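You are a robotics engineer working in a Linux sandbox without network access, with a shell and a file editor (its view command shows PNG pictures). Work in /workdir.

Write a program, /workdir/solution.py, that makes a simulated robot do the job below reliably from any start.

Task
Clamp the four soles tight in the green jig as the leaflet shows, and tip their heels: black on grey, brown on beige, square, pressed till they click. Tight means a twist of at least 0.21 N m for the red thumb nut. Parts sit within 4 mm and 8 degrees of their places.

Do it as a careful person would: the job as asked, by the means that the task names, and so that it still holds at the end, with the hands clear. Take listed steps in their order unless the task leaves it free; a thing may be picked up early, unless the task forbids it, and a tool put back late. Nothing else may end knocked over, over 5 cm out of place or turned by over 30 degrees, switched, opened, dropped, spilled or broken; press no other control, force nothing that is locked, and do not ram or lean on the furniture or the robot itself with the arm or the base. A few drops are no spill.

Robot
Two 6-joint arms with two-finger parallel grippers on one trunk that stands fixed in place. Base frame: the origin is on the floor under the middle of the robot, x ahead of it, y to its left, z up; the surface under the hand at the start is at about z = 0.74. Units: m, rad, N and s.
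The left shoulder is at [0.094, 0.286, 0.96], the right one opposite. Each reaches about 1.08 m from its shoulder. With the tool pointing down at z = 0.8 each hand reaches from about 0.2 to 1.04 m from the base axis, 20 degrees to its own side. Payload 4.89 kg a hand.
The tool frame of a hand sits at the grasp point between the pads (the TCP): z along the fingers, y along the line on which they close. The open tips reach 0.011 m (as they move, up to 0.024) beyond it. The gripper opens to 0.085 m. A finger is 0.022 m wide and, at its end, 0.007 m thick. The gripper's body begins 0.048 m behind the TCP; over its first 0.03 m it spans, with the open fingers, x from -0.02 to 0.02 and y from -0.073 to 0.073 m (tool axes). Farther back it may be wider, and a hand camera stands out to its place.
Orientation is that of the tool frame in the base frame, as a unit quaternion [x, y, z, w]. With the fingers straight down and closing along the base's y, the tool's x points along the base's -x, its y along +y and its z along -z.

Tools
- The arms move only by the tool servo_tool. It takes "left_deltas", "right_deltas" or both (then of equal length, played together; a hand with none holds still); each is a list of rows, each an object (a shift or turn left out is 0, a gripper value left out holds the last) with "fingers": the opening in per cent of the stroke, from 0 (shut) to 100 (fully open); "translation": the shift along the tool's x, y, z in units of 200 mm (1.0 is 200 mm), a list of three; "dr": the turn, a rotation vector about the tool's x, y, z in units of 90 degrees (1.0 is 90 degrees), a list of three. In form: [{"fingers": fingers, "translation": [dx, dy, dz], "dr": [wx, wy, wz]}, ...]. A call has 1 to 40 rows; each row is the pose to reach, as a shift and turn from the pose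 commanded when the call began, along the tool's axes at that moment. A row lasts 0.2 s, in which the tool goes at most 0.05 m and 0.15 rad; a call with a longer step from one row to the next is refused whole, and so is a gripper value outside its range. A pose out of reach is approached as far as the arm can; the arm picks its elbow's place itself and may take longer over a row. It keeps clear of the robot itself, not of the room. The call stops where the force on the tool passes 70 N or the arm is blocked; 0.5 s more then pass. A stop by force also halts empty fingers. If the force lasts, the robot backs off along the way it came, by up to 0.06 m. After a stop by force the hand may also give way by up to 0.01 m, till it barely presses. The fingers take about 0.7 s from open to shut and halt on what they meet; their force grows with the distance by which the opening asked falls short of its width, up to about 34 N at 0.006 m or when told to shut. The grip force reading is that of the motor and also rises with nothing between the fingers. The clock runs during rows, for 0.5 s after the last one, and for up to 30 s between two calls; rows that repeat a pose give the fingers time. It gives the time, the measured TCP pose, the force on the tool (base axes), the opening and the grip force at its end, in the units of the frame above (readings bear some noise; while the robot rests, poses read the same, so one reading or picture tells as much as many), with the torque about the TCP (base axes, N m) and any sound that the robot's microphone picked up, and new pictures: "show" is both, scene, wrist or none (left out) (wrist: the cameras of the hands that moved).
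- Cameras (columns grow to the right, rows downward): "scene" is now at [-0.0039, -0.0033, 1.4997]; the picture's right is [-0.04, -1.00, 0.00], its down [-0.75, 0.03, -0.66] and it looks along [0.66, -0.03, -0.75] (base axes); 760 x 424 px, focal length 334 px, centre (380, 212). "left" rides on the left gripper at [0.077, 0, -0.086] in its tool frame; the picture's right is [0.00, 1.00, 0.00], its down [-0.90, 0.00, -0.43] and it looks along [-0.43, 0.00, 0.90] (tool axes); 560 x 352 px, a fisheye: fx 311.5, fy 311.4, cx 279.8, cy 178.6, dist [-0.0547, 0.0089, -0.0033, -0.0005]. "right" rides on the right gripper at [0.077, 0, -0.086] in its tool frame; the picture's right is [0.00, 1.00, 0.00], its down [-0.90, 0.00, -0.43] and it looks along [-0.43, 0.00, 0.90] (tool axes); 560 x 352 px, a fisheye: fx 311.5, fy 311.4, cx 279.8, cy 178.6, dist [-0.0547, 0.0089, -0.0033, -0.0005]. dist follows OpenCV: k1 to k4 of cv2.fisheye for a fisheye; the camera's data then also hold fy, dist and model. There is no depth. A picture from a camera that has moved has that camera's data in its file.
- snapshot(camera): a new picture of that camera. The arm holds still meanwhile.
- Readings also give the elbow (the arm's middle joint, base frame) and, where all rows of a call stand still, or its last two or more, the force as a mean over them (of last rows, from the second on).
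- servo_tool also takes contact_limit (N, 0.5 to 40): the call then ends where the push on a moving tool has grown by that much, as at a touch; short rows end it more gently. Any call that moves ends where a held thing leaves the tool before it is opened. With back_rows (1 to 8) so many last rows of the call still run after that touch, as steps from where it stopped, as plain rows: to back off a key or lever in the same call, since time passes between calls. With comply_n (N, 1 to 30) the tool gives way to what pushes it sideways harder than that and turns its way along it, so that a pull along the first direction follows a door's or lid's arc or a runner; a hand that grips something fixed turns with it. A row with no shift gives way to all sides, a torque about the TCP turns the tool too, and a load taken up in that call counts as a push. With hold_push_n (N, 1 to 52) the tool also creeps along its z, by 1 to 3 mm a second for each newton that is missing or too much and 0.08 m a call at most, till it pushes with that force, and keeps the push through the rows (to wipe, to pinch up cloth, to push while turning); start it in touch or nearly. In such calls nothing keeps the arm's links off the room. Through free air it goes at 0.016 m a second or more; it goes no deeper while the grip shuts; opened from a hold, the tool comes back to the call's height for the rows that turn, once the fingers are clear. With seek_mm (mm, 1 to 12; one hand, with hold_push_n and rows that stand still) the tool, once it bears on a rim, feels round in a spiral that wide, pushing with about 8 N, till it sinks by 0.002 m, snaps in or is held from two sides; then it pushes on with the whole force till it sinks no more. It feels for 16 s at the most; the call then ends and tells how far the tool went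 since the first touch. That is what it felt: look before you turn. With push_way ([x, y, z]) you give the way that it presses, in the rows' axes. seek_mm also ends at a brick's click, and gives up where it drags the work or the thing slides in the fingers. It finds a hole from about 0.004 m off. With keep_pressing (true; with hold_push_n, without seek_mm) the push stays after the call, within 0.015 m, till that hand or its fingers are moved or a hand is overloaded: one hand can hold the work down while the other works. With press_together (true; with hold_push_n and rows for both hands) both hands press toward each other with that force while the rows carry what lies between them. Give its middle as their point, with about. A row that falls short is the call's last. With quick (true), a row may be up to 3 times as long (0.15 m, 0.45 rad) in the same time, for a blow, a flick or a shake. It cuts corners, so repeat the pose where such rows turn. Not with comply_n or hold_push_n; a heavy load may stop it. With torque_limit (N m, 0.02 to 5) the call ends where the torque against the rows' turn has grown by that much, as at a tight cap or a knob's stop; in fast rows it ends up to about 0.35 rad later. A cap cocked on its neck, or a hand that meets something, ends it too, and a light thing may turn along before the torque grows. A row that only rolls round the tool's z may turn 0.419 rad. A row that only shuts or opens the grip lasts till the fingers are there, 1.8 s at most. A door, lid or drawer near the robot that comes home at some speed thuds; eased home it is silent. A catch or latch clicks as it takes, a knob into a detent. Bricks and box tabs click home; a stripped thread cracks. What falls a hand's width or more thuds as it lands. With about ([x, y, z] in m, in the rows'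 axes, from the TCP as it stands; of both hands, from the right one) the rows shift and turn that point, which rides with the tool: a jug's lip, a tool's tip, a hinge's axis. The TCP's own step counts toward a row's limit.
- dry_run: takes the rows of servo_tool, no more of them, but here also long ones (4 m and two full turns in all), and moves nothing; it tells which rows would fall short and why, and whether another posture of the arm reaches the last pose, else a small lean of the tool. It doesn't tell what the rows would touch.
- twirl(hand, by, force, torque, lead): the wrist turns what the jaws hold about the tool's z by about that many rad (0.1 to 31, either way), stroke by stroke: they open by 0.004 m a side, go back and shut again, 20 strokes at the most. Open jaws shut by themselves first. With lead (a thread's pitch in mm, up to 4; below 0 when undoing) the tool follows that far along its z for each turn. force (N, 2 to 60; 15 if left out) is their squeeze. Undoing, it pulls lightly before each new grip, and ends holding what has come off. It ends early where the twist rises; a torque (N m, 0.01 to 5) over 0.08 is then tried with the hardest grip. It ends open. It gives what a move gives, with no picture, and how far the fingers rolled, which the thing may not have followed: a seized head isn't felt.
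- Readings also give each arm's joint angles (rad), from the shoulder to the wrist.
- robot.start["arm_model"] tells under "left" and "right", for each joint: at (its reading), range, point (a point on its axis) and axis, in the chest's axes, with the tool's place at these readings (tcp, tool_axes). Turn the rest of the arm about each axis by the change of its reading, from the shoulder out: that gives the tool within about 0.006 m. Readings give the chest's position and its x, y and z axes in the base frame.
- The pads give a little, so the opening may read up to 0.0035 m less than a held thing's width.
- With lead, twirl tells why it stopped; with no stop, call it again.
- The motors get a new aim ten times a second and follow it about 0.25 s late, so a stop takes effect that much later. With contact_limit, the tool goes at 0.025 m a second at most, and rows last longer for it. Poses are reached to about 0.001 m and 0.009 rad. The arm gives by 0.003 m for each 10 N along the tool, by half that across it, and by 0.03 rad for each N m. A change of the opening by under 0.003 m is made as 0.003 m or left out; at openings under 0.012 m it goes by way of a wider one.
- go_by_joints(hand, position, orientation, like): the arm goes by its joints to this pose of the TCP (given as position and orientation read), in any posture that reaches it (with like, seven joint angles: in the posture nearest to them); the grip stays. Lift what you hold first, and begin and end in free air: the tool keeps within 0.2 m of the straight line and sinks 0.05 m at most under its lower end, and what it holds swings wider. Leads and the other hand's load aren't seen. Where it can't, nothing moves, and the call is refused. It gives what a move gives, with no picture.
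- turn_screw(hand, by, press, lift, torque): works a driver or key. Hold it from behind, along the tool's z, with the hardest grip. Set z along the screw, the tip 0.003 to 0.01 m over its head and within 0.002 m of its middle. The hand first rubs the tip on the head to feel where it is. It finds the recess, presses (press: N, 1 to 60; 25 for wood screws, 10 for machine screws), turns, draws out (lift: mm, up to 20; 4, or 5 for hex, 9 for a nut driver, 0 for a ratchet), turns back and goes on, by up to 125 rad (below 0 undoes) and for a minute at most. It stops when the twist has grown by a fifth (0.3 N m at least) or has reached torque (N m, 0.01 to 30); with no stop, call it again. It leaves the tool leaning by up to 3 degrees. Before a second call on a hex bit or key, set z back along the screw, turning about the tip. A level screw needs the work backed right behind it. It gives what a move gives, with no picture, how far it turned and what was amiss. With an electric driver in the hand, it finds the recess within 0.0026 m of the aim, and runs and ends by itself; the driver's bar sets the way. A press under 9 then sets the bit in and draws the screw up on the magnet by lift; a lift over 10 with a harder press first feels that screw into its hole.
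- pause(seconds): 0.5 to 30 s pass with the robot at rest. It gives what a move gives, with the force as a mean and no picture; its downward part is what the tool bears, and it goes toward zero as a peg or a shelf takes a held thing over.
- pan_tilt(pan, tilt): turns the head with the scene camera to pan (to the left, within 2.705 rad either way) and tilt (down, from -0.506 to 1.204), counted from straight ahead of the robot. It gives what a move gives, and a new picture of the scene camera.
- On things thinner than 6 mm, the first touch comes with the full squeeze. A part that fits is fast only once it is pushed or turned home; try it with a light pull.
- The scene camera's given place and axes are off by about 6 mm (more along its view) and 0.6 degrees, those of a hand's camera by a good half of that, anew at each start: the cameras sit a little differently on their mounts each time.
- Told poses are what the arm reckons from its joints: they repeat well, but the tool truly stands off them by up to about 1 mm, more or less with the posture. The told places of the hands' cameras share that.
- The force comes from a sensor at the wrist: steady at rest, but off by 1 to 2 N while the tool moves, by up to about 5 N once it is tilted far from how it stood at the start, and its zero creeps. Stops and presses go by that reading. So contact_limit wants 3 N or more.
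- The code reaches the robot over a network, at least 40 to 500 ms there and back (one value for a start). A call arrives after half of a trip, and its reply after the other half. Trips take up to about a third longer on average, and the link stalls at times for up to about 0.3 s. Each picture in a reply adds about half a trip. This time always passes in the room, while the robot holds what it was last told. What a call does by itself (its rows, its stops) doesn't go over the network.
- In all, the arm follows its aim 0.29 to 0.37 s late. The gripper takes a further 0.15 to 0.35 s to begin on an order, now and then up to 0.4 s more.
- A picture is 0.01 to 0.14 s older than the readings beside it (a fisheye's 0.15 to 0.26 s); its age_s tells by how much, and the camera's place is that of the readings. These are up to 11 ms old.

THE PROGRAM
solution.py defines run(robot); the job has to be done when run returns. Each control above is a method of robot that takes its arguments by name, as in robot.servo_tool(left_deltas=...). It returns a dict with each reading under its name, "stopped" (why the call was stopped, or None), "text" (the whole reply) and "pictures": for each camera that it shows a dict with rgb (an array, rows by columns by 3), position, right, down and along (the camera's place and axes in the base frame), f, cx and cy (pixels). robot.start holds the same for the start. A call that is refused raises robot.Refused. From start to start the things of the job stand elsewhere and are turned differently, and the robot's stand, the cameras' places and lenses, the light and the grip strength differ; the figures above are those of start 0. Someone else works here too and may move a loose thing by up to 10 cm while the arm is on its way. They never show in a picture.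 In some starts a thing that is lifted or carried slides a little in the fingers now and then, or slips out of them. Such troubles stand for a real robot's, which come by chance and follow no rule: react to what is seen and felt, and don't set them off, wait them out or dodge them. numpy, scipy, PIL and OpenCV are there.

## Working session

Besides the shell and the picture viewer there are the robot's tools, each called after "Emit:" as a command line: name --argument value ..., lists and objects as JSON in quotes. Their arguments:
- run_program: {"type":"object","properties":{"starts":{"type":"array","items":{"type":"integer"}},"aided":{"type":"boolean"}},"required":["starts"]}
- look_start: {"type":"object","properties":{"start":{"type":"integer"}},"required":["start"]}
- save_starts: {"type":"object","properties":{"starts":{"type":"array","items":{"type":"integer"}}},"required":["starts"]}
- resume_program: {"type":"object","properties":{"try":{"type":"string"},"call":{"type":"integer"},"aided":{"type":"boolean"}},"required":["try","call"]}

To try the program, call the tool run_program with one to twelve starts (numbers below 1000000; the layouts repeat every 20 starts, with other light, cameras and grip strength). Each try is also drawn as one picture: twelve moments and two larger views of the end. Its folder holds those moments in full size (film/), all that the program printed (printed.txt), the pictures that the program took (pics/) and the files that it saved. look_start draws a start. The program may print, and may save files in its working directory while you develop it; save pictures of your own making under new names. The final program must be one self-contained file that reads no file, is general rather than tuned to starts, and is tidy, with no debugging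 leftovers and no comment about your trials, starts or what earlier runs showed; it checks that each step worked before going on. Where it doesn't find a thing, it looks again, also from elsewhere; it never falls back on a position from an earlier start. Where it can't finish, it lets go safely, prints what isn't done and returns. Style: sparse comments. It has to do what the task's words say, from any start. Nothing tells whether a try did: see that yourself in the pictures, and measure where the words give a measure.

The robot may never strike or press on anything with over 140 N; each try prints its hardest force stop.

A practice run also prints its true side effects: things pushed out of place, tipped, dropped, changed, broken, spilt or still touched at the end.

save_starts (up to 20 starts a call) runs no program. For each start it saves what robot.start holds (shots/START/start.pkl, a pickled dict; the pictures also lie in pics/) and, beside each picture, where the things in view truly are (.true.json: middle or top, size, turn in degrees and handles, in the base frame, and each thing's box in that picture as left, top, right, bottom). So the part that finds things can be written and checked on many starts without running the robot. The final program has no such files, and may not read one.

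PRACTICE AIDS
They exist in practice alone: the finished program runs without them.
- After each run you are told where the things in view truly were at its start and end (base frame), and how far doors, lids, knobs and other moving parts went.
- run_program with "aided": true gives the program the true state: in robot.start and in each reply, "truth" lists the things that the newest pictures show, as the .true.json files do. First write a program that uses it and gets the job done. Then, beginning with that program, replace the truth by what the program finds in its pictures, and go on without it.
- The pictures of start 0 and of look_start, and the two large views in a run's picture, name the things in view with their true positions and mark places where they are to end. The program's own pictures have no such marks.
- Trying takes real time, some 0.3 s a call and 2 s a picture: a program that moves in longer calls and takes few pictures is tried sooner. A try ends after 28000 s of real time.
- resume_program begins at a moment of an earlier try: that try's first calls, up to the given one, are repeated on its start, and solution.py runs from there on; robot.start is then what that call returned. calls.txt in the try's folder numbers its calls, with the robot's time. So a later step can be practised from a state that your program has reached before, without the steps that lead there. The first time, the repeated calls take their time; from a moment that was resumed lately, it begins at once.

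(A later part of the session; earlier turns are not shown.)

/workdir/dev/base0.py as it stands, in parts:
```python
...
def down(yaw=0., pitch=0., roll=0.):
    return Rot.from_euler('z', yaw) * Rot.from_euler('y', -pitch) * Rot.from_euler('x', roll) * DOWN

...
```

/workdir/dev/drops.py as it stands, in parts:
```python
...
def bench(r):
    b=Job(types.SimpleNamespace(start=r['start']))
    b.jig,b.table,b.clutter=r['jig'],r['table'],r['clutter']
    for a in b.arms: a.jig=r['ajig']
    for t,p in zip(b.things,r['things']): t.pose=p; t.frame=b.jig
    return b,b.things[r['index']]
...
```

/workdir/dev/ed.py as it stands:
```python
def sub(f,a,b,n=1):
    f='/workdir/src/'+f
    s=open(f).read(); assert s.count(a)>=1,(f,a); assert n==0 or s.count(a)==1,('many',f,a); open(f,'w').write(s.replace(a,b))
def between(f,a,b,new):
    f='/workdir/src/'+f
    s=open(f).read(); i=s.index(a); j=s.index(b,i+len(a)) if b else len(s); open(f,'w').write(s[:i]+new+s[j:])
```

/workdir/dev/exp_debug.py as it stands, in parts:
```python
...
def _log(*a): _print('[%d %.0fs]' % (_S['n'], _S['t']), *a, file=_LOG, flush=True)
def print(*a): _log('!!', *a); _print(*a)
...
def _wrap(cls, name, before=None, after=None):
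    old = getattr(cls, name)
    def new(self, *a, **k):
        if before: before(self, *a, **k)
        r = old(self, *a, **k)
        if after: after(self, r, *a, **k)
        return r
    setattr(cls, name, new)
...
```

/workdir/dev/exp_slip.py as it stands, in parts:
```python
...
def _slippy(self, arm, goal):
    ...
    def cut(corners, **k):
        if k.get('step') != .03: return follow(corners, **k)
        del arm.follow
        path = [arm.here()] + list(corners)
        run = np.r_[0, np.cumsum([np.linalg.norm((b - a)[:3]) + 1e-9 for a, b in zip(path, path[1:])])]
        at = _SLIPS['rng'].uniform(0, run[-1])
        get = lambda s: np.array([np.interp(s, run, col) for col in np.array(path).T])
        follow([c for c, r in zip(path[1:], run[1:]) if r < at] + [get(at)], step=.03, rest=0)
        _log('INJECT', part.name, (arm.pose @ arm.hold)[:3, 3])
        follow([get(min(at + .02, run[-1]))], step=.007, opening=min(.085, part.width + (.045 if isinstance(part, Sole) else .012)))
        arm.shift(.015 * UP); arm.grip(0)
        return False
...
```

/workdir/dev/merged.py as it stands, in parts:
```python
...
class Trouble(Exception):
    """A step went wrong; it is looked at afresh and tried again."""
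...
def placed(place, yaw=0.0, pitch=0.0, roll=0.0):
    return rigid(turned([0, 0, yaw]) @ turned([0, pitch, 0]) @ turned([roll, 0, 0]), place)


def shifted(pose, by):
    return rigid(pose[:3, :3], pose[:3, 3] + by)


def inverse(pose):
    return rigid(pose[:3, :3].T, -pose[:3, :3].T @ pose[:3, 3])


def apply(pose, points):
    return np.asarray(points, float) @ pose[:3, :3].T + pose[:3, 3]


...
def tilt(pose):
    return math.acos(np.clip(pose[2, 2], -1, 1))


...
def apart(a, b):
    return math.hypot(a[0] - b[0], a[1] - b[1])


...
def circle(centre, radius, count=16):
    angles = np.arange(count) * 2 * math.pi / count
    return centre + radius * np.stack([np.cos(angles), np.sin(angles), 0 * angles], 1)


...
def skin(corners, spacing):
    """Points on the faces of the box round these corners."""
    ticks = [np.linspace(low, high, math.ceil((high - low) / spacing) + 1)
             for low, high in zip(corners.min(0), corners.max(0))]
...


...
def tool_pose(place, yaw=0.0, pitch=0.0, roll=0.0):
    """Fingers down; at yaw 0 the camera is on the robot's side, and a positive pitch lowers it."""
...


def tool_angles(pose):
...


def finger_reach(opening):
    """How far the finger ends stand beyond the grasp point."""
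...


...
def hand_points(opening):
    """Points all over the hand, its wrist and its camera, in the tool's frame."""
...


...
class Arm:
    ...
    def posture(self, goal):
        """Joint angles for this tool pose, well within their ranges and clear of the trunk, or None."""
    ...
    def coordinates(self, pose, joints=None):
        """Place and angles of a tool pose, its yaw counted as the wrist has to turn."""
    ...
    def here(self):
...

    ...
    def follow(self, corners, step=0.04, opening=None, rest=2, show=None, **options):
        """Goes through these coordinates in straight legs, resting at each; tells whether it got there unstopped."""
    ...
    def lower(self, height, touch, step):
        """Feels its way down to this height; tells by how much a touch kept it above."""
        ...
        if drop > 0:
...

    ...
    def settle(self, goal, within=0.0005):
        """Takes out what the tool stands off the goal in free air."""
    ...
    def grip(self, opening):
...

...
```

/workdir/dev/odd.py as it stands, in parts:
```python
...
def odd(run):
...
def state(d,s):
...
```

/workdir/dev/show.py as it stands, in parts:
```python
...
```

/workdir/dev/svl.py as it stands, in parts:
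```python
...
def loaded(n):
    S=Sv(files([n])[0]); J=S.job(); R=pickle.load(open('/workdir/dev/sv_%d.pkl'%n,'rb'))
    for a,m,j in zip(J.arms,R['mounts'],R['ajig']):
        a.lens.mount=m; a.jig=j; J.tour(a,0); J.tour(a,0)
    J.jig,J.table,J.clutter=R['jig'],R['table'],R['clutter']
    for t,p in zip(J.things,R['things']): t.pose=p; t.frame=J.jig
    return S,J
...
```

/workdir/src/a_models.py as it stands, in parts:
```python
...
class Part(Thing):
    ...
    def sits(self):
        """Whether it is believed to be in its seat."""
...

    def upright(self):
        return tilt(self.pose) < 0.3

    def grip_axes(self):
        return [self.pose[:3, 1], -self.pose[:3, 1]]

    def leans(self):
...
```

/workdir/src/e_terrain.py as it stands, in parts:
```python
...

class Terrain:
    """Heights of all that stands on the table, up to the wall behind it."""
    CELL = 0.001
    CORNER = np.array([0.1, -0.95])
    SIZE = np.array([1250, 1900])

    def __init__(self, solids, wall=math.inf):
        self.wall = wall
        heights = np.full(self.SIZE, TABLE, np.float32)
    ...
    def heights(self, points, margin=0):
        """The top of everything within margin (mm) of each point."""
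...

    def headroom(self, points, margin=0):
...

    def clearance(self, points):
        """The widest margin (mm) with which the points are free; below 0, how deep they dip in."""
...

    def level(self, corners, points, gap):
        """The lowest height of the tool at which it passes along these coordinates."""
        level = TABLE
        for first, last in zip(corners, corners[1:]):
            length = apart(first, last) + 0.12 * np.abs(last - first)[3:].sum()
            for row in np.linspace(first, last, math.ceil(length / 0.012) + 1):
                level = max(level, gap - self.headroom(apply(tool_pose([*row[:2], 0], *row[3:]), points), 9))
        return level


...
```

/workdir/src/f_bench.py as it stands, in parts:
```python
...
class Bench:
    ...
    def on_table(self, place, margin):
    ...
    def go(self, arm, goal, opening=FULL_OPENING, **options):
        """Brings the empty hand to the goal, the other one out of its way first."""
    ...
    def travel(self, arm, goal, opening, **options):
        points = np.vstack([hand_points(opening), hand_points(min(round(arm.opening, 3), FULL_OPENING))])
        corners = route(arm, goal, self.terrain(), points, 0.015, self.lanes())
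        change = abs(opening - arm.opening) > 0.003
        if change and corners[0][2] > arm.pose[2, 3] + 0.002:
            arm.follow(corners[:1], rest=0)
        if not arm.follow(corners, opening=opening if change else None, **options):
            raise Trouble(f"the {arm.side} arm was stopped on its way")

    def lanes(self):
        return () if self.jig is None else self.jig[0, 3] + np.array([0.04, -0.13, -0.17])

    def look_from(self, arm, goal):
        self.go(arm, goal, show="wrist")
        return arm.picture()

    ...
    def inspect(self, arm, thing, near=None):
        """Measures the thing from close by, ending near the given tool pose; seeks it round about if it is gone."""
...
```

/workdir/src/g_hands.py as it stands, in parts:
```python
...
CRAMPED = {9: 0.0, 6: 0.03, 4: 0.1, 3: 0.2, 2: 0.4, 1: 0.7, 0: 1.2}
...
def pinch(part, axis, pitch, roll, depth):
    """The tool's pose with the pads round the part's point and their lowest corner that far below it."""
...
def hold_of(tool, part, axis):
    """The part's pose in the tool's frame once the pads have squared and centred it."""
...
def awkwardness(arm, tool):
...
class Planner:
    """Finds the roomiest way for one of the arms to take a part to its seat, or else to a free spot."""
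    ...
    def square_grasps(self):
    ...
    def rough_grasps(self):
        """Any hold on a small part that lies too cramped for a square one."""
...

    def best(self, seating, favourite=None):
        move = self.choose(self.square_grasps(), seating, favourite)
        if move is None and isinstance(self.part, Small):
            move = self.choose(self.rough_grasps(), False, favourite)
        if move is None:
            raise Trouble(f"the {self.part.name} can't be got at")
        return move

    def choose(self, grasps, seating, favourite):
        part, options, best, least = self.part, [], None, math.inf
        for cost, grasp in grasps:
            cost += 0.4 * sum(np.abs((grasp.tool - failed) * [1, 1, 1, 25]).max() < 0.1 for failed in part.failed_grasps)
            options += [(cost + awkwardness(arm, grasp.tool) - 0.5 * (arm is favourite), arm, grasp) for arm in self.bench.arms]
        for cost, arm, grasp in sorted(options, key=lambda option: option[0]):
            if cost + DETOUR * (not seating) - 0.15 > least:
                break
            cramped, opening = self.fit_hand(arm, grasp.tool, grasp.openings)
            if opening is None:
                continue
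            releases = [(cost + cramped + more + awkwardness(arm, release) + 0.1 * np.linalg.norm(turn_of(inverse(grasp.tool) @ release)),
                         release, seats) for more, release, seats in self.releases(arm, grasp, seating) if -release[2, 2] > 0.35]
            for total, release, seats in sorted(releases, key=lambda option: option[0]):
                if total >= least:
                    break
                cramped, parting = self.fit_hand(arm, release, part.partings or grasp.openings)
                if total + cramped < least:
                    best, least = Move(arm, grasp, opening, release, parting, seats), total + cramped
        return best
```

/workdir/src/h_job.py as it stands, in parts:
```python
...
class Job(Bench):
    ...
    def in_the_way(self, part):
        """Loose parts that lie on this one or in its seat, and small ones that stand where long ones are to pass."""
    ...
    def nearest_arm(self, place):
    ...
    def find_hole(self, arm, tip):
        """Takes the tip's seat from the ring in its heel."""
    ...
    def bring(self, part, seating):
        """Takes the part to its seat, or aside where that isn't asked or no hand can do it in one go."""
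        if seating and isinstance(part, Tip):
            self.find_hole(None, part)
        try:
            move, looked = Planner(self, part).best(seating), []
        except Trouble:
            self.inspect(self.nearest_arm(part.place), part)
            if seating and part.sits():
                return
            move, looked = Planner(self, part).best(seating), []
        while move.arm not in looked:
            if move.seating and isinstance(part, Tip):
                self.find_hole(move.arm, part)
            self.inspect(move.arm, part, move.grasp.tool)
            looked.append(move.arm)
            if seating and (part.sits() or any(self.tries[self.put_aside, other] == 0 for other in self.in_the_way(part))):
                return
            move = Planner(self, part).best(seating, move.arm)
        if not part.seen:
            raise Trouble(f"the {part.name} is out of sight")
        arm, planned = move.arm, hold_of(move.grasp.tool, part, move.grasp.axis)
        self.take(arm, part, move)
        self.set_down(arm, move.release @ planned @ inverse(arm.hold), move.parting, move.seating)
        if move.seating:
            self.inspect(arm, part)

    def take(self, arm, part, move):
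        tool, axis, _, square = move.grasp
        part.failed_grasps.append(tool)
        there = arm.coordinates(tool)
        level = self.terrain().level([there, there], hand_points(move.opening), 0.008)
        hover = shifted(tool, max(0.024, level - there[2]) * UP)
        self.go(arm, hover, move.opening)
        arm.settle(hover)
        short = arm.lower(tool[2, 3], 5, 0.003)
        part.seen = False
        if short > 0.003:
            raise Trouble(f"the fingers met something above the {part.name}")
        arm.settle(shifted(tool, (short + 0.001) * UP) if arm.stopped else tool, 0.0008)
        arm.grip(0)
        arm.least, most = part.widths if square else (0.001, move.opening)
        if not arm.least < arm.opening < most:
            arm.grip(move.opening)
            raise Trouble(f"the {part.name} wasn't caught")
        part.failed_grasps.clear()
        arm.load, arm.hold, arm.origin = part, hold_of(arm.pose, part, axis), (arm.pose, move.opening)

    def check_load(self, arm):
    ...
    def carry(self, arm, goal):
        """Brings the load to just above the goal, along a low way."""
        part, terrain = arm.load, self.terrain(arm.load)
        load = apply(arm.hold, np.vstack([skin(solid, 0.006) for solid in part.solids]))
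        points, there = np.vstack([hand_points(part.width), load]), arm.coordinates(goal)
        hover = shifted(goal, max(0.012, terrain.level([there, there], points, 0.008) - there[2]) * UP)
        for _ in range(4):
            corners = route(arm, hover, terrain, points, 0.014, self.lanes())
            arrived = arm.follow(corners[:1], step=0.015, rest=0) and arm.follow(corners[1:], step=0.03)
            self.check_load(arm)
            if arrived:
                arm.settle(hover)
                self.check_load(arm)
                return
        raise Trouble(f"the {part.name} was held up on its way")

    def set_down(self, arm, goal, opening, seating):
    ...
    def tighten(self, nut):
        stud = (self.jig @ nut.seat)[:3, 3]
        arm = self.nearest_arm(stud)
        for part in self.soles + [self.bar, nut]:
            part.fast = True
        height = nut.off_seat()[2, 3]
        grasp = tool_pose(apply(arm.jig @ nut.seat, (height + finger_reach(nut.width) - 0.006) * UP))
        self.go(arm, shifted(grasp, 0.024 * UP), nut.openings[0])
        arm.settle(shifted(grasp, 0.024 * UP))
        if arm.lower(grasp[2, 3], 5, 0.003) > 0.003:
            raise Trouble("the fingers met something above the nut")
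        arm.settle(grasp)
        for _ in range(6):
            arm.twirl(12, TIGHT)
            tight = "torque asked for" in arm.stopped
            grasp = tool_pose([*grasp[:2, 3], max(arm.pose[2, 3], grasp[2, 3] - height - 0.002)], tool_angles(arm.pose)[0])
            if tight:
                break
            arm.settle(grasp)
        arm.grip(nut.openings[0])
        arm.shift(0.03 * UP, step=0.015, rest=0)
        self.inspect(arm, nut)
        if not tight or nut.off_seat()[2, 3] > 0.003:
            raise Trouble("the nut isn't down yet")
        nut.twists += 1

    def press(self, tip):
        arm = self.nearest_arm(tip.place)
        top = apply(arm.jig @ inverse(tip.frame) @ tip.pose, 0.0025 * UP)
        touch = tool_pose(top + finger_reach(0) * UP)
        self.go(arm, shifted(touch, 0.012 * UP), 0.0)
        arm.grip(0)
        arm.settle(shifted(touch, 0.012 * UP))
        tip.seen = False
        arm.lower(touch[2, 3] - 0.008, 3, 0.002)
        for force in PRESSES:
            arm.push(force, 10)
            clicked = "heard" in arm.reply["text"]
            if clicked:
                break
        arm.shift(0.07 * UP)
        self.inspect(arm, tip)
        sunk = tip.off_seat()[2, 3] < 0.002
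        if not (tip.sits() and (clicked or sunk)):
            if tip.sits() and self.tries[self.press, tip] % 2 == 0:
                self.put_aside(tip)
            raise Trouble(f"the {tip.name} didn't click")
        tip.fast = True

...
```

```bash
cd /workdir && cat > /tmp/e2.py <<'EOF'
import sys; sys.path.insert(0,'/workdir/dev')
from ed import *
between('e_terrain.py', "    def level(self, corners, points, gap):", None, '''    def level(self, row, points, gap):
        """The lowest height of a tool that has these coordinates otherwise."""
        return gap - self.headroom(apply(tool_pose([*row[:2], 0], *row[3:]), points), 9)

    def skim(self, corners, points, gap):
        """Short steps along these coordinates, as low as the tool passes, with ramps up and down."""
        rows = np.vstack([np.linspace(first, last, math.ceil(apart(first, last) / 0.014 + 10 * np.abs(last - first)[3:].sum()) + 1)
                          for first, last in zip(corners, corners[1:])])
        steps = np.abs(np.arange(len(rows)) - np.arange(len(rows))[:, None])
        rows[:, 2] = ([self.level(row, points, gap) for row in rows] - 0.01 * np.maximum(steps - 1, 0)).max(1)
        return rows


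def route(arm, goal, terrain, points, lanes):
    """A low and short way to the goal, straight or along a lane of constant x; a load keeps near the ground."""
    start, end = arm.here(), arm.coordinates(goal)
    best, lowest = None, math.inf
    for lane in (None, *lanes):
        corners = [start, end] if lane is None else [start, np.r_[lane, start[1:]], np.r_[lane, end[1:]], end]
        rows = terrain.skim(corners, points, 0.015)
        level = rows[:, 2].max()
        cost = max(level, min(start[2], end[2])) + 0.02 * sum(map(apart, corners, corners[1:]))
        if arm.load is None:
            rows = [np.r_[corner[:2], max(corner[2], level), corner[3:]] for corner in corners]
        else:
            cost += rows[:, 2].mean() + 0.0005 * len(rows)
        if cost < lowest and all(arm.posture(tool_pose(row[:3], *row[3:])) is not None for row in rows[:0:-1 - len(rows) // 8]):
            best, lowest = list(rows), cost
    if best is None:
        raise Trouble("there is no free way")
    return best + [end]
''')
sub('f_bench.py', "route(arm, goal, self.terrain(), points, 0.015, self.lanes())", "route(arm, goal, self.terrain(), points, self.lanes())")
sub('a_models.py', '''    def upright(self):
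        return tilt(self.pose) < 0.3
''', '''    def upright(self):
        return tilt(self.pose) < 0.3

    def body(self):
        return np.vstack([skin(solid, 0.006) for solid in self.solids])
''')
sub('a_models.py', '''    def grip_axes(self):
        axes = [side''', '''    def body(self):
        return np.vstack(self.solids)

    def grip_axes(self):
        axes = [side''')
between('g_hands.py', "    def best(self, seating", "    def choose(", '''    def best(self, seating, favourite=None):
        move = self.choose(self.square_grasps(), seating, favourite)
        if move is None and isinstance(self.part, Small):
            move = self.choose(self.rough_grasps(), False, favourite)
        return move

''')
s=open('/workdir/src/g_hands.py').read()
s+='''
    def slides(self, body):
        """Shifts that take the part freely to where a plain grasp has room, each with a cost."""
        part, terrain = self.part, self.terrain
        hands = [apply(pinch(part, axis, 0, 0, part.depths[0]), hand_points(part.openings[0])) for axis in part.grip_axes()]

        def sunk(shift):
            return (terrain.heights(body + shift) > body[:, 2] + 0.003).sum()

        for way in circle(np.zeros(3), 1, 24):
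            for length in np.arange(0.006, 0.12, 0.006):
                if sunk(length * way) > sunk(0) or not self.bench.on_table(part.place + length * way, 0.02):
                    break
                room = max(terrain.clearance(hand + length * way) for hand in hands)
                yield CRAMPED.get(room, 1.5 - room / 10) + 5 * length, (length + 0.002) * way
                if room == 9:
                    break

    def drag(self):
        """An arm, the pose in which its shut fingers rest on the part's top, and the shift that draws it into the open."""
        body = apply(self.part.pose, self.part.body())
        near = body[np.linalg.norm((body - apply(self.part.pose, self.part.point))[:, :2], axis=1) < 0.02]
        crest = near[near[:, 2] > near[:, 2].max() - 0.0015].mean(0)
        options = []
        for yaw, pitch, aside in itertools.product(np.radians(np.arange(-180, 180, 15)), (0, 0.3, -0.3), (0, 0.007, -0.007)):
            tool = tool_pose(crest, yaw, pitch) @ placed([aside, 0, -finger_reach(0)])
            options += [(awkwardness(arm, tool) + 50 * abs(aside), arm, tool) for arm in self.bench.arms]
        options = [(arm, tool) for _, arm, tool in sorted(options, key=lambda option: option[0])
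                   if self.terrain.clearance(apply(tool, hand_points(0))) >= 0 and arm.posture(tool) is not None]
        for _, shift in sorted(self.slides(body), key=lambda option: option[0]):
            for arm, tool in options:
                hands = apply(tool, hand_points(0)) + np.linspace(0.25, 1, 4)[:, None, None] * shift
                if self.terrain.headroom(hands) > 0.001 and arm.posture(shifted(tool, shift)) is not None:
                    return arm, tool, shift
        raise Trouble(f"the {self.part.name} can't be got at")
'''
open('/workdir/src/g_hands.py','w').write(s)
between('h_job.py', "        try:\n            move, looked = Planner", "    def take(self", '''        move, looked = Planner(self, part).best(seating), []
        while (arm := move.arm if move else self.nearest_arm(part.place)) not in looked:
            if move and move.seating and isinstance(part, Tip):
                self.find_hole(arm, part)
            self.inspect(arm, part, move and move.grasp.tool)
            looked.append(arm)
            if seating and (part.sits() or any(self.tries[self.put_aside, other] == 0 for other in self.in_the_way(part))):
                return
            move = Planner(self, part).best(seating, arm)
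        if not part.seen:
            raise Trouble(f"the {part.name} is out of sight")
        if move is None:
            return self.drag(part)
        planned = hold_of(move.grasp.tool, part, move.grasp.axis)
        self.take(arm, part, move)
        self.set_down(arm, move.release @ planned @ inverse(arm.hold), move.parting, move.seating)
        if move.seating:
            self.inspect(arm, part)

    def approach(self, arm, tool, opening, rise):
        """Brings the empty hand exactly over this pose, clear of what stands there."""
        level = self.terrain().level(arm.coordinates(tool), hand_points(opening), 0.008)
        hover = shifted(tool, max(rise, level - tool[2, 3]) * UP)
        self.go(arm, hover, opening)
        if not opening:
            arm.grip(0)
        arm.settle(hover)

    def touch(self, arm, tool):
        """Sets the shut fingers on what lies under this pose."""
        self.approach(arm, tool, 0, 0.012)
        arm.lower(tool[2, 3] - 0.008, 3, 0.002)

    def drag(self, part):
        arm, tool, shift = Planner(self, part).drag()
        self.touch(arm, tool)
        part.pose, part.seen = shifted(part.pose, shift), False
        arm.shift(-0.0025 * UP, rest=0)
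        arm.shift(shift, step=0.004, contact_limit=20)
        arm.shift(0.03 * UP, step=0.015, rest=0)

''')
sub('h_job.py', '''        there = arm.coordinates(tool)
        level = self.terrain().level([there, there], hand_points(move.opening), 0.008)
        hover = shifted(tool, max(0.024, level - there[2]) * UP)
        self.go(arm, hover, move.opening)
        arm.settle(hover)
''', '''        self.approach(arm, tool, move.opening, 0.024)
''')
between('h_job.py', "        load = apply(arm.hold, np.vstack([skin", "            self.check_load(arm)\n            if arrived", '''        points = np.vstack([hand_points(part.width), apply(arm.hold, part.body())])
        hover = shifted(goal, max(0.012, terrain.level(arm.coordinates(goal), points, 0.008) - goal[2, 3]) * UP)
        for _ in range(4):
            rows = route(arm, hover, terrain, points, self.lanes())
            arrived = arm.follow(rows[:1], step=0.015, rest=0) and arm.follow(rows[1:], step=0.02, rest=0)
''')
sub('h_job.py', '''        self.go(arm, shifted(grasp, 0.024 * UP), nut.openings[0])
        arm.settle(shifted(grasp, 0.024 * UP))
''', '''        self.approach(arm, grasp, nut.openings[0], 0.024)
''')
sub('h_job.py', '''        touch = tool_pose(top + finger_reach(0) * UP)
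        self.go(arm, shifted(touch, 0.012 * UP), 0.0)
        arm.grip(0)
        arm.settle(shifted(touch, 0.012 * UP))
        tip.seen = False
        arm.lower(touch[2, 3] - 0.008, 3, 0.002)
''', '''        tip.seen = False
        self.touch(arm, tool_pose(top + finger_reach(0) * UP))
''')
EOF
python3 /tmp/e2.py && sed -i 's/k.get(.step.) != .03/k.get("step") != .02/; s/step=.03, rest=0/step=.02, rest=0/' dev/exp_slip.py && cat >> dev/exp_debug.py <<'EOF'
_wrap(Planner, 'drag', after=lambda self, r: _log('  DRAG', self.part.name, r[0].side, r[1][:3, 3], np.round(tool_angles(r[1]), 2), r[2]))
EOF
dev/build.sh exp_debug.py && cat dev/odd.py dev/tdrop.py dev/svl.py
```

```text
from svl import *
def odd(run):
    d=pickle.load(open('/workdir/runs/%s/odd.pkl'%run,'rb')); d['run']=run
    d['pics']=[(f,json.load(open(f))) for f in sorted(glob.glob('/workdir/runs/%s/pics/*.json'%run)) if 'true' not in f]; return d
def sview(d,x):
    p=dict(x['pic']); f=min(d['pics'],key=lambda j:sum(np.abs(np.array(j[1][k])-p[k]).sum() for k in('position','right','along'))+abs(j[1].get('age_s',0)-p.get('age_s',0)))[0]; p['rgb']=cv2.imread(f[:-4]+'png')[:,:,::-1].copy(); return view(d['start'],dict(x,pic=p))
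def state(d,s):
    b=Job(types.SimpleNamespace(start=d['start'])); b.jig,b.table,b.clutter=s['jig'],s['table'],s['clutter']
    for a in b.arms: a.jig=s['ajig']; a.sight=view(d['start'],dict(side=a.side,pic=d['start']['pictures'][a.side],tool=a.pose,w=.085,truth=None,mount=a.lens.mount))
    for t,p,se,f in zip(b.things,s['things'],s['seats'],s['frames']): t.pose,t.seat,t.frame=p,se,f
    return b,b.things[s['index']]
def show(specs,half=None):
    ims=[]
    for run,call in specs:
        d=odd(run); s=min(d['shots'],key=lambda s:abs(s['views'][-1]['call']-call)); b,th=state(d,s); h=half or (45 if isinstance(th,Small) else 220)
        for x in s['views']:
            v=sview(d,x); ims+=[crop(v,th,s['pose'],h,330)]
    sheet(ims,4)
if __name__=='__main__': show([(a.split(':')[0],int(a.split(':')[1])) for a in sys.argv[1:]])
from svl import *
import multiprocessing as mp
# random dropped tips round the finished jig: how many can be got at, and in how many moves they are seated
def one(seed):
    cv2.setNumThreads(1); rng=np.random.default_rng(seed)
    S,J=loaded(400+seed%20)
    for p in J.soles+[J.bar]+J.nuts: p.pose=J.jig@p.seat
    for t in J.tips: t.pose=None
    out=[]; T=J.terrain()
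    for k in range(6):
        t=J.tips[k%4]; J.find_hole(None,t)
        while True:
            tl=rng.choice([.98,np.pi/2,np.pi],p=[.35,.1,.55])
            P=placed(J.jig[:3,3]+[rng.uniform(-.05,.25),rng.uniform(-.35,.25),0],rng.uniform(0,7),tl)@placed([0,0,0],rng.uniform(0,7)*(tl>3))
            pts=apply(P,np.vstack([skin(s,.002) for s in t.solids])); g=T.heights(pts,1)
            if np.ptp(g)<.001 and g.max()<JIG_TOP+.001: break
        P=shifted(P,(g.max()-apply(P,np.vstack(t.solids))[:,2].min())*UP); t.pose=P; t.frame=J.jig
        line='%s t%.0f:'%((P[:3,3]-J.jig[:3,3])[:2].round(3),np.degrees(tl)); t0=time.time()
        for n in range(5):
            try: m=Planner(J,t).best(True)
            except Trouble: line+=' FAIL'; break
            room=J.terrain(t).clearance(apply(m.grasp.tool,hand_points(m.opening)))
            line+=' %s%.2f>%.2f(%.1f)'%('' if m.grasp.square else 'R',tool_angles(m.grasp.tool)[1],tool_angles(m.release)[1],room)
            if m.seating: line+=' OK'; break
            t.pose=m.release@hold_of(m.grasp.tool,t,m.grasp.axis)
            if abs(tilt(t.pose)-1.45)<.05: t.pose=placed(t.place,rng.uniform(0,7),rng.choice([.98,np.pi/2]))
            t.pose=shifted(t.pose,(TABLE-np.vstack(t.standing())[:,2].min())*UP)
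        t.pose=None; out.append(line+' %.0fs'%(time.time()-t0))
    return '\n'.join(out)
with mp.Pool(2) as p:
    for r in p.imap(one,range(int(sys.argv[1]),int(sys.argv[2]))): print(r,flush=True)
from sv import *
def loaded(n):
    S=Sv(files([n])[0]); J=S.job(); R=pickle.load(open('/workdir/dev/sv_%d.pkl'%n,'rb'))
    for a,m,j in zip(J.arms,R['mounts'],R['ajig']):
        a.lens.mount=m; a.jig=j; J.tour(a,0); J.tour(a,0)
    J.jig,J.table,J.clutter=R['jig'],R['table'],R['clutter']
    for t,p in zip(J.things,R['things']): t.pose=p; t.frame=J.jig
    return S,J
if __name__=='__main__':
    S,J=loaded(414); print(J.table)
    ims=[]
    for p in [t.place for t in J.tips[:2]]+[x[0][:3,3] for x in S.truths(J.tips[0])]:
        vs=sorted([v for v in S.views if v.shows(p[None])[0]>.5],key=lambda v:np.linalg.norm(v.eye-p))[:4]
        print(p,len(vs)); row=[raw(v,p) for v in vs]; ims+=row+[row[0]*0]*(4-len(row))
    sheet(ims,4)
    plan=Plan(S.views,J.table.min(0)-.04,J.table.max(0)+.04,.002)
    for pose,score in plan.matches(J.tips[0].marks,[0],J.tips[0].levels,.2):
        Q,q=J.measure(S.views,J.tips[0],pose); print(pose[:3,3],'%.2f %.2f'%(score,q),Q[:3,3],tilt(Q))
```

```bash
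cd /workdir/dev && export OMP_NUM_THREADS=1 OPENBLAS_NUM_THREADS=1 && head -30 sv.py && cat > t.py <<'EOF'
from odd import *
d=odd('030_start500'); s=d['shots'][-1]; b,th=state(d,s); th.pose=s['pose']
t0=time.time(); print(Planner(b,th).best(True), time.time()-t0)
t0=time.time(); arm,tool,shift=Planner(b,th).drag(); print(arm.side,tool[:3,3],tool_angles(tool),shift,time.time()-t0)
th.pose=shifted(th.pose,shift); m=Planner(b,th).best(True); print(m.opening,m.seating,tool_angles(m.grasp.tool))
EOF
python3 t.py
python3 - <<'EOF'
s=open('tdrop.py').read()
s=s.replace("""            try: m=Planner(J,t).best(True)
            except Trouble: line+=' FAIL'; break
""","""            m=Planner(J,t).best(True)
            if m is None:
                try: arm,tool,shift=Planner(J,t).drag()
                except Trouble: line+=' FAIL'; break
                line+=' DRAG%s'%shift[:2].round(3); t.pose=shifted(t.pose,shift); continue
""").replace("rng.uniform(-.05,.25),rng.uniform(-.35,.25)","rng.uniform(-.17,.17),rng.uniform(-.2,.2)")
open('tdrop.py','w').write(s)
EOF
timeout 550 python3 tdrop.py 0 8
```

```text
import sys,pickle,glob,types,time,copy; sys.path.insert(0,'/workdir/dev')
from show import *
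from drops import view,raw
KEY={'clamp bar':'clamp bar','red nut':'red thumb','tip holder':'tip holder','leaflet':'tipping leaflet','black tip':'black peg','brown tip':'brown peg'}
class Sv:
    def __init__(s,f):
        s.f=f; s.d=d=pickle.load(open(f,'rb')); s.n=int(f.split('start')[1].split('/')[0])
        s.true=[]
        for sh in [x for t in d['tours'] for x in t]+[d['start']]:
            for t in sh.get('truth') or []:
                if not any(t['name']==o['name'] and np.linalg.norm(np.array(t['centre'])-o['centre'])<.003 for o in s.true): s.true.append(t)
    def truths(s,th):
        key=KEY.get(th.name,th.name[:-5]); out=[]
        for t in s.true:
            if key not in t['name']: continue
            P=placed(t['centre'],np.radians(t['yaw']))
            if isinstance(th,Sole): P=P@placed([0,.0012 if 'left' in th.name else -.0012,-.023],np.pi)
            if isinstance(th,Nut): P=P@placed([0,0,.0033])
            if isinstance(th,Tip): P=P@placed([0,0,.006])
            if isinstance(th,Holder): P=P@placed([0,0,-.013])
            if isinstance(th,Leaflet): P=P@placed([0,0,0],np.pi/2)@placed([-.0965,0,-.1325])
            out.append((P,t.get('tilt',0)))
        return out
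    def job(s):
        d=s.d; J=Job(types.SimpleNamespace(start=d['start'])); J.jig,J.table,J.other_leaflet.pose=d['rough']['jig'],d['rough']['table'],d['rough']['other']
        it=iter(d['tours']); s.views=[]
        def tour(arm,stops):
            vs=[View(x['pic'],arm.lens,x['tool'],x['w']) for x in next(it)]
            for v in vs: v.side=arm.side
            arm.sight=vs[0]; s.views+=vs; return vs
None 0.8852195739746094
left [0.82 0.12 0.78] [0. 0. 0.] [-0.02  0.01  0.  ] 1.692915439605713
0.036 True [1.57 0.   0.02]
[0.04 0.09] t180: R-0.00>0.00(0.0) -1.10>0.47(9.0) -0.95>0.62(9.0) OK 9s
[0.12 0.02] t56: -0.50>0.48(2.0) OK 2s
[ 0.14 -0.02] t180: 0.45>-1.12(9.0) -1.10>0.47(9.0) OK 5s
[ 0.16 -0.19] t180: -0.80>0.77(2.0) -1.10>0.47(9.0) OK 4s
[ 0.15 -0.17] t180: 0.45>-1.12(6.0) -1.10>0.47(9.0) OK 4s
[ 0.13 -0.11] t56: 0.15>1.13(6.0) OK 2s
[ 0.15 -0.14] t180: -0.80>0.77(9.0) -1.10>0.47(9.0) OK 5s
[0.12 0.04] t180: R0.00>0.00(6.0) -1.10>0.47(9.0) -0.95>0.62(9.0) OK 7s
[0.12 0.14] t56: -0.50>0.48(6.0) OK 1s
[0.16 0.05] t90: -0.30>0.29(4.0) -0.95>0.03(9.0) OK 6s
[ 0.17 -0.1 ] t56: 0.15>1.13(2.0) OK 2s
[0.16 0.02] t56: 0.15>1.13(9.0) OK 2s
[0.16 0.07] t180: -0.80>0.77(6.0) -1.10>0.47(9.0) OK 4s
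[0.13 0.07] t56: 0.15>1.13(9.0) OK 1s
[0.03 0.11] t180: R0.00>0.00(-0.7) -1.10>0.47(9.0) -0.95>0.62(9.0) OK 7s
[0.15 0.1 ] t180: 0.45>-1.12(9.0) -1.10>0.47(9.0) OK 4s
[ 0.16 -0.11] t180: 0.45>-1.12(3.0) -1.10>0.47(9.0) OK 4s
[0.07 0.1 ] t180: -0.15>-0.15(1.0) -1.10>0.47(9.0) -0.95>0.62(9.0) OK 6s
[ 0.16 -0.08] t56: -0.80>0.18(3.0) OK 2s
[ 0.13 -0.16] t180: 0.45>-1.12(9.0) -1.10>0.47(9.0) OK 6s
[0.08 0.1 ] t56: R0.00>0.00(4.0) -0.95>0.03(9.0) OK 5s
[ 0.12 -0.13] t56: -0.50>0.48(1.0) OK 1s
[0.16 0.12] t180: 0.45>-1.12(3.0) -1.10>0.47(9.0) OK 4s
[0.12 0.1 ] t180: 0.15>0.15(2.0) -1.10>0.47(9.0) -1.10>0.47(1.0) OK 8s
[0.16 0.17] t90: -0.15>0.44(4.0) -0.95>0.03(9.0) OK 3s
[0.15 0.07] t180: 0.45>-1.12(9.0) -1.10>0.47(9.0) OK 5s
[0.15 0.16] t180: -0.95>0.74(6.0) -1.10>0.47(9.0) OK 6s
[0.13 0.17] t90: -0.95>0.62(0.0) OK 2s
[ 0.04 -0.1 ] t180: R0.00>0.00(1.0) -1.10>0.47(9.0) -0.95>0.62(9.0) OK 11s
[0.15 0.04] t180: -0.95>0.74(3.0) -0.95>0.03(9.0) OK 7s
[-0.04 -0.  ] t180: DRAG[0.   0.01] DRAG[-0.01 -0.  ] DRAG[0.01 0.  ] DRAG[-0.01  0.  ] DRAG[0.01 0.01] 25s
[ 0.12 -0.05] t56: -0.30>0.68(-0.3) OK 1s
[0.17 0.09] t180: -0.80>0.77(9.0) -1.10>0.47(9.0) OK 4s
[ 0.12 -0.04] t180: R0.00>0.00(3.0) -1.10>0.47(9.0) -0.95>0.62(9.0) OK 5s
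[0.15 0.17] t180: -1.10>0.47(4.0) -1.10>0.47(1.0) OK 4s
[-0.15 -0.2 ] t90: 0.45>-1.12(1.0) 0.00>0.00(9.0) OK 1s
[ 0.12 -0.2 ] t56: -0.30>0.68(-0.6) OK 1s
[ 0.16 -0.09] t180: -0.80>0.77(1.0) -0.95>0.62(9.0) OK 3s
[ 0.13 -0.17] t56: 0.15>1.13(9.0) OK 1s
[ 0.12 -0.16] t56: R0.00>0.00(6.0) -0.95>0.03(9.0) OK 3s
[0.17 0.13] t180: -0.15>-0.15(3.0) -1.10>0.47(9.0) -0.95>0.62(9.0) OK 6s
[ 0.13 -0.  ] t180: -0.80>0.77(1.0) -0.95>0.62(9.0) OK 5s
[0.14 0.11] t180: 0.45>-1.12(9.0) -1.10>0.47(9.0) OK 4s
[0.17 0.12] t180: -0.80>0.77(0.0) -1.10>0.47(9.0) OK 4s
[0.13 0.  ] t56: 0.15>1.13(9.0) OK 1s
[0.15 0.16] t180: -0.95>0.62(3.0) -0.95>0.62(9.0) OK 4s
[0.14 0.02] t56: -0.65>0.33(3.0) OK 2s
[ 0.13 -0.01] t56: -0.65>0.33(4.0) OK 2s
```

```bash
cd /workdir && cat > /tmp/e3.py <<'EOF'
import sys; sys.path.insert(0,'/workdir/dev')
from ed import *
between('e_terrain.py', "def route(arm", None, '''def route(arm, goal, terrain, points, jig):
    """A low and short way to the goal, straight or along a lane beside or across the jig.

    A load keeps near the ground, and off the jig while it can.
    """
    start, end = arm.here(), arm.coordinates(goal)
    ways, best, lowest = [[start, end]], None, math.inf
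    for axis, offset in LANES if jig is not None else ():
        ways.append([start, *(np.where(np.arange(6) == axis, jig[axis, 3] + offset, corner) for corner in (start, end)), end])
    for corners in ways:
        rows = terrain.skim(corners, points, 0.015)
        level = rows[:, 2].max()
        cost = max(level, min(start[2], end[2])) + 0.02 * sum(map(apart, corners, corners[1:]))
        if arm.load is None:
            rows = [np.r_[corner[:2], max(corner[2], level), corner[3:]] for corner in corners]
        else:
            over = apply(inverse(jig), rows[:, :3])[:, :2]
            pockets = ((over > PLATE.min(0)[:2]) & (over < [0.02, PLATE[:, 1].max()])).all(1)
            cost += rows[:, 2].mean() + 0.0005 * len(rows) + 0.01 * pockets.sum() * isinstance(arm.load, Small)
        if cost < lowest and all(arm.posture(tool_pose(row[:3], *row[3:])) is not None for row in rows[:0:-1 - len(rows) // 8]):
            best, lowest = list(rows), cost
    if best is None:
        raise Trouble("there is no free way")
    return best + [end]
''')
sub('e_terrain.py', "class Terrain:", "LANES = ((0, 0.04), (0, -0.13), (0, -0.17), (1, 0.23), (1, -0.23))\n\n\nclass Terrain:")
sub('e_terrain.py', "A load keeps near the ground, and off the jig while it can.", "A load keeps near the ground, and a small one away from the pockets between the soles.")
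sub('f_bench.py', "points, self.lanes())", "points, self.jig)")
sub('h_job.py', "points, self.lanes())", "points, self.jig)")
between('f_bench.py', "    def lanes(self):", "    def look_from", "")
EOF
python3 /tmp/e3.py && dev/build.sh exp_debug.py && cd dev && cat > t.py <<'EOF'
from svl import *
for n in (400,404,408):
    S,J=loaded(n)
    for t in J.tips[:2]:
        y=(-.1,.1)[t is J.tips[0]]; t.pose=placed([J.jig[0,3]-.3,y,TABLE+.0142])
    for part in J.parts:
        if isinstance(part,Tip): J.find_hole(None,part)
        m=Planner(J,part).best(True)
        if m is None: print(part.name,'none'); continue
        a=m.arm; a.aim=a.pose=m.grasp.tool; a.joints=a.posture(a.aim); a.load=part; a.hold=hold_of(a.aim,part,m.grasp.axis)
        pts=np.vstack([hand_points(part.width),apply(a.hold,part.body())]); t0=time.time()
        rows=np.array(route(a,shifted(m.release,.012*UP),J.terrain(part),pts,J.jig)); a.load=None
        print(part.name,a.side,m.seating,len(rows),'%.2fs'%(time.time()-t0),' '.join('(%.0f %.0f %.0f)'%tuple((r[:3]-[*J.jig[:2,3],a.aim[2,3]])*1000) for r in rows[::max(1,len(rows)//6)]))
        part.pose=m.release@a.hold
EOF
python3 t.py
```

```text
left grey sole left True 11 0.17s (-10 264 28) (-10 251 38) (-10 237 38) (-10 224 38) (-10 211 45) (-10 197 45) (-10 184 45) (-10 171 45) (-10 158 45) (-10 144 45) (-10 144 24)
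right grey sole right True 45 0.20s (-10 -264 16) (-103 -264 16) (-130 -210 38) (-130 -116 45) (-130 -22 44) (-117 46 45) (-23 46 45)
left beige sole left True 52 0.23s (-10 368 16) (-117 368 16) (-130 286 16) (-130 175 45) (-130 65 45) (-130 -46 44) (-36 -46 45)
right beige sole right True 22 0.19s (-67 -403 16) (-59 -364 16) (-50 -325 16) (-41 -287 16) (-33 -248 39) (-24 -209 45) (-15 -170 45) (-10 -144 24)
clamp bar left True 16 0.16s (134 123 43) (115 105 63) (96 88 73) (77 70 73) (58 53 73) (38 35 73) (19 18 69) (-0 0 69)
red nut left True 36 0.19s (156 350 15) (79 350 15) (40 324 15) (40 248 22) (40 172 69) (40 95 59)
red nut left True 62 0.23s (-29 454 25) (40 410 15) (40 300 15) (40 190 62) (40 81 77) (40 -29 69) (0 -95 69)
black tip left True 48 0.19s (-300 100 15) (-300 204 15) (-232 230 15) (-124 230 15) (-15 230 15) (67 218 37)
black tip right True 61 0.21s (-300 -100 15) (-300 -230 15) (-178 -230 15) (-42 -230 15) (67 -216 44) (67 -78 73) (67 47 64)
brown tip none
brown tip right True 35 0.20s (240 -267 13) (214 -248 21) (188 -230 25) (162 -211 15) (136 -193 15) (109 -174 46) (83 -156 72)
left grey sole left True 13 0.16s (-70 263 18) (-59 242 38) (-48 220 38) (-37 198 45) (-26 177 45) (-15 155 45) (-9 144 24)
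right grey sole right True 46 0.21s (13 -257 15) (-78 -257 15) (-130 -230 38) (-130 -133 45) (-130 -37 45) (-130 46 45) (-36 46 45)
left beige sole left True 48 0.23s (-99 388 15) (-130 334 15) (-130 226 44) (-130 117 45) (-130 8 45) (-90 -46 45)
right beige sole right True 18 0.18s (15 -360 15) (10 -320 15) (6 -279 15) (1 -239 38) (-3 -198 45) (-8 -158 45)
clamp bar left True 14 0.16s (154 -3 36) (127 -3 56) (101 -2 76) (75 -2 76) (49 -1 76) (23 -1 76) (-3 -0 72)
red nut left True 36 0.19s (185 337 15) (106 337 15) (40 337 15) (40 256 19) (40 176 69) (40 95 69)
red nut left True 41 0.20s (124 272 15) (40 272 15) (40 206 52) (40 128 69) (40 49 69) (40 -29 69) (40 -95 62)
black tip left True 51 0.15s (-300 50 15) (-300 161 15) (-273 230 15) (-164 230 15) (-55 230 15) (54 230 15) (68 154 73)
black tip left True 73 0.12s (-300 -150 15) (-300 13 15) (-300 176 15) (-205 230 15) (-42 230 15) (67 191 67) (67 47 64)
brown tip right True 12 0.08s (130 -76 18) (117 -70 27) (104 -65 44) (91 -59 64) (79 -53 73) (66 -48 73)
brown tip right True 37 0.10s (-92 -439 16) (-64 -388 17) (-36 -337 17) (-8 -286 17) (20 -235 17) (48 -185 61) (71 -142 66)
left grey sole left True 50 0.24s (-200 243 18) (-168 226 45) (-136 210 45) (-105 193 45) (-73 177 45) (-41 160 45) (-9 144 45)
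right grey sole left True 76 0.14s (-97 -258 16) (-170 -230 45) (-170 -162 46) (-170 -95 45) (-170 -28 45) (-170 40 45) (-36 46 45)
left beige sole left True 58 0.24s (-18 420 15) (-130 420 15) (-130 316 15) (-130 200 44) (-130 83 45) (-130 -33 45) (-36 -46 45)
right beige sole right True 21 0.18s (3 -380 15) (1 -342 15) (-1 -305 15) (-3 -268 28) (-5 -231 38) (-7 -193 45) (-9 -156 45)
clamp bar left True 13 0.15s (136 6 53) (112 5 73) (87 4 73) (62 3 73) (37 1 73) (13 0 69) (0 -0 38)
red nut left True 45 0.21s (235 400 15) (138 400 15) (40 400 15) (40 324 15) (40 235 23) (40 146 69) (13 95 69)
red nut left True 58 0.23s (292 310 15) (173 310 15) (53 310 15) (40 222 33) (40 109 77) (40 -5 59) (26 -93 69)
black tip left True 51 0.21s (-300 49 15) (-300 160 15) (-273 230 15) (-164 230 15) (-55 230 15) (54 230 15) (67 154 73)
black tip right True 57 0.23s (-300 -151 15) (-273 -230 15) (-151 -230 15) (-28 -230 15) (67 -216 44) (67 -91 64) (67 34 73)
brown tip right True 30 0.18s (214 -405 15) (188 -341 18) (162 -277 41) (135 -214 27) (109 -150 44) (83 -86 64)
brown tip right True 39 0.10s (174 -397 27) (174 -313 29) (174 -230 27) (141 -230 27) (100 -230 15) (67 -230 23) (67 -154 73)
```

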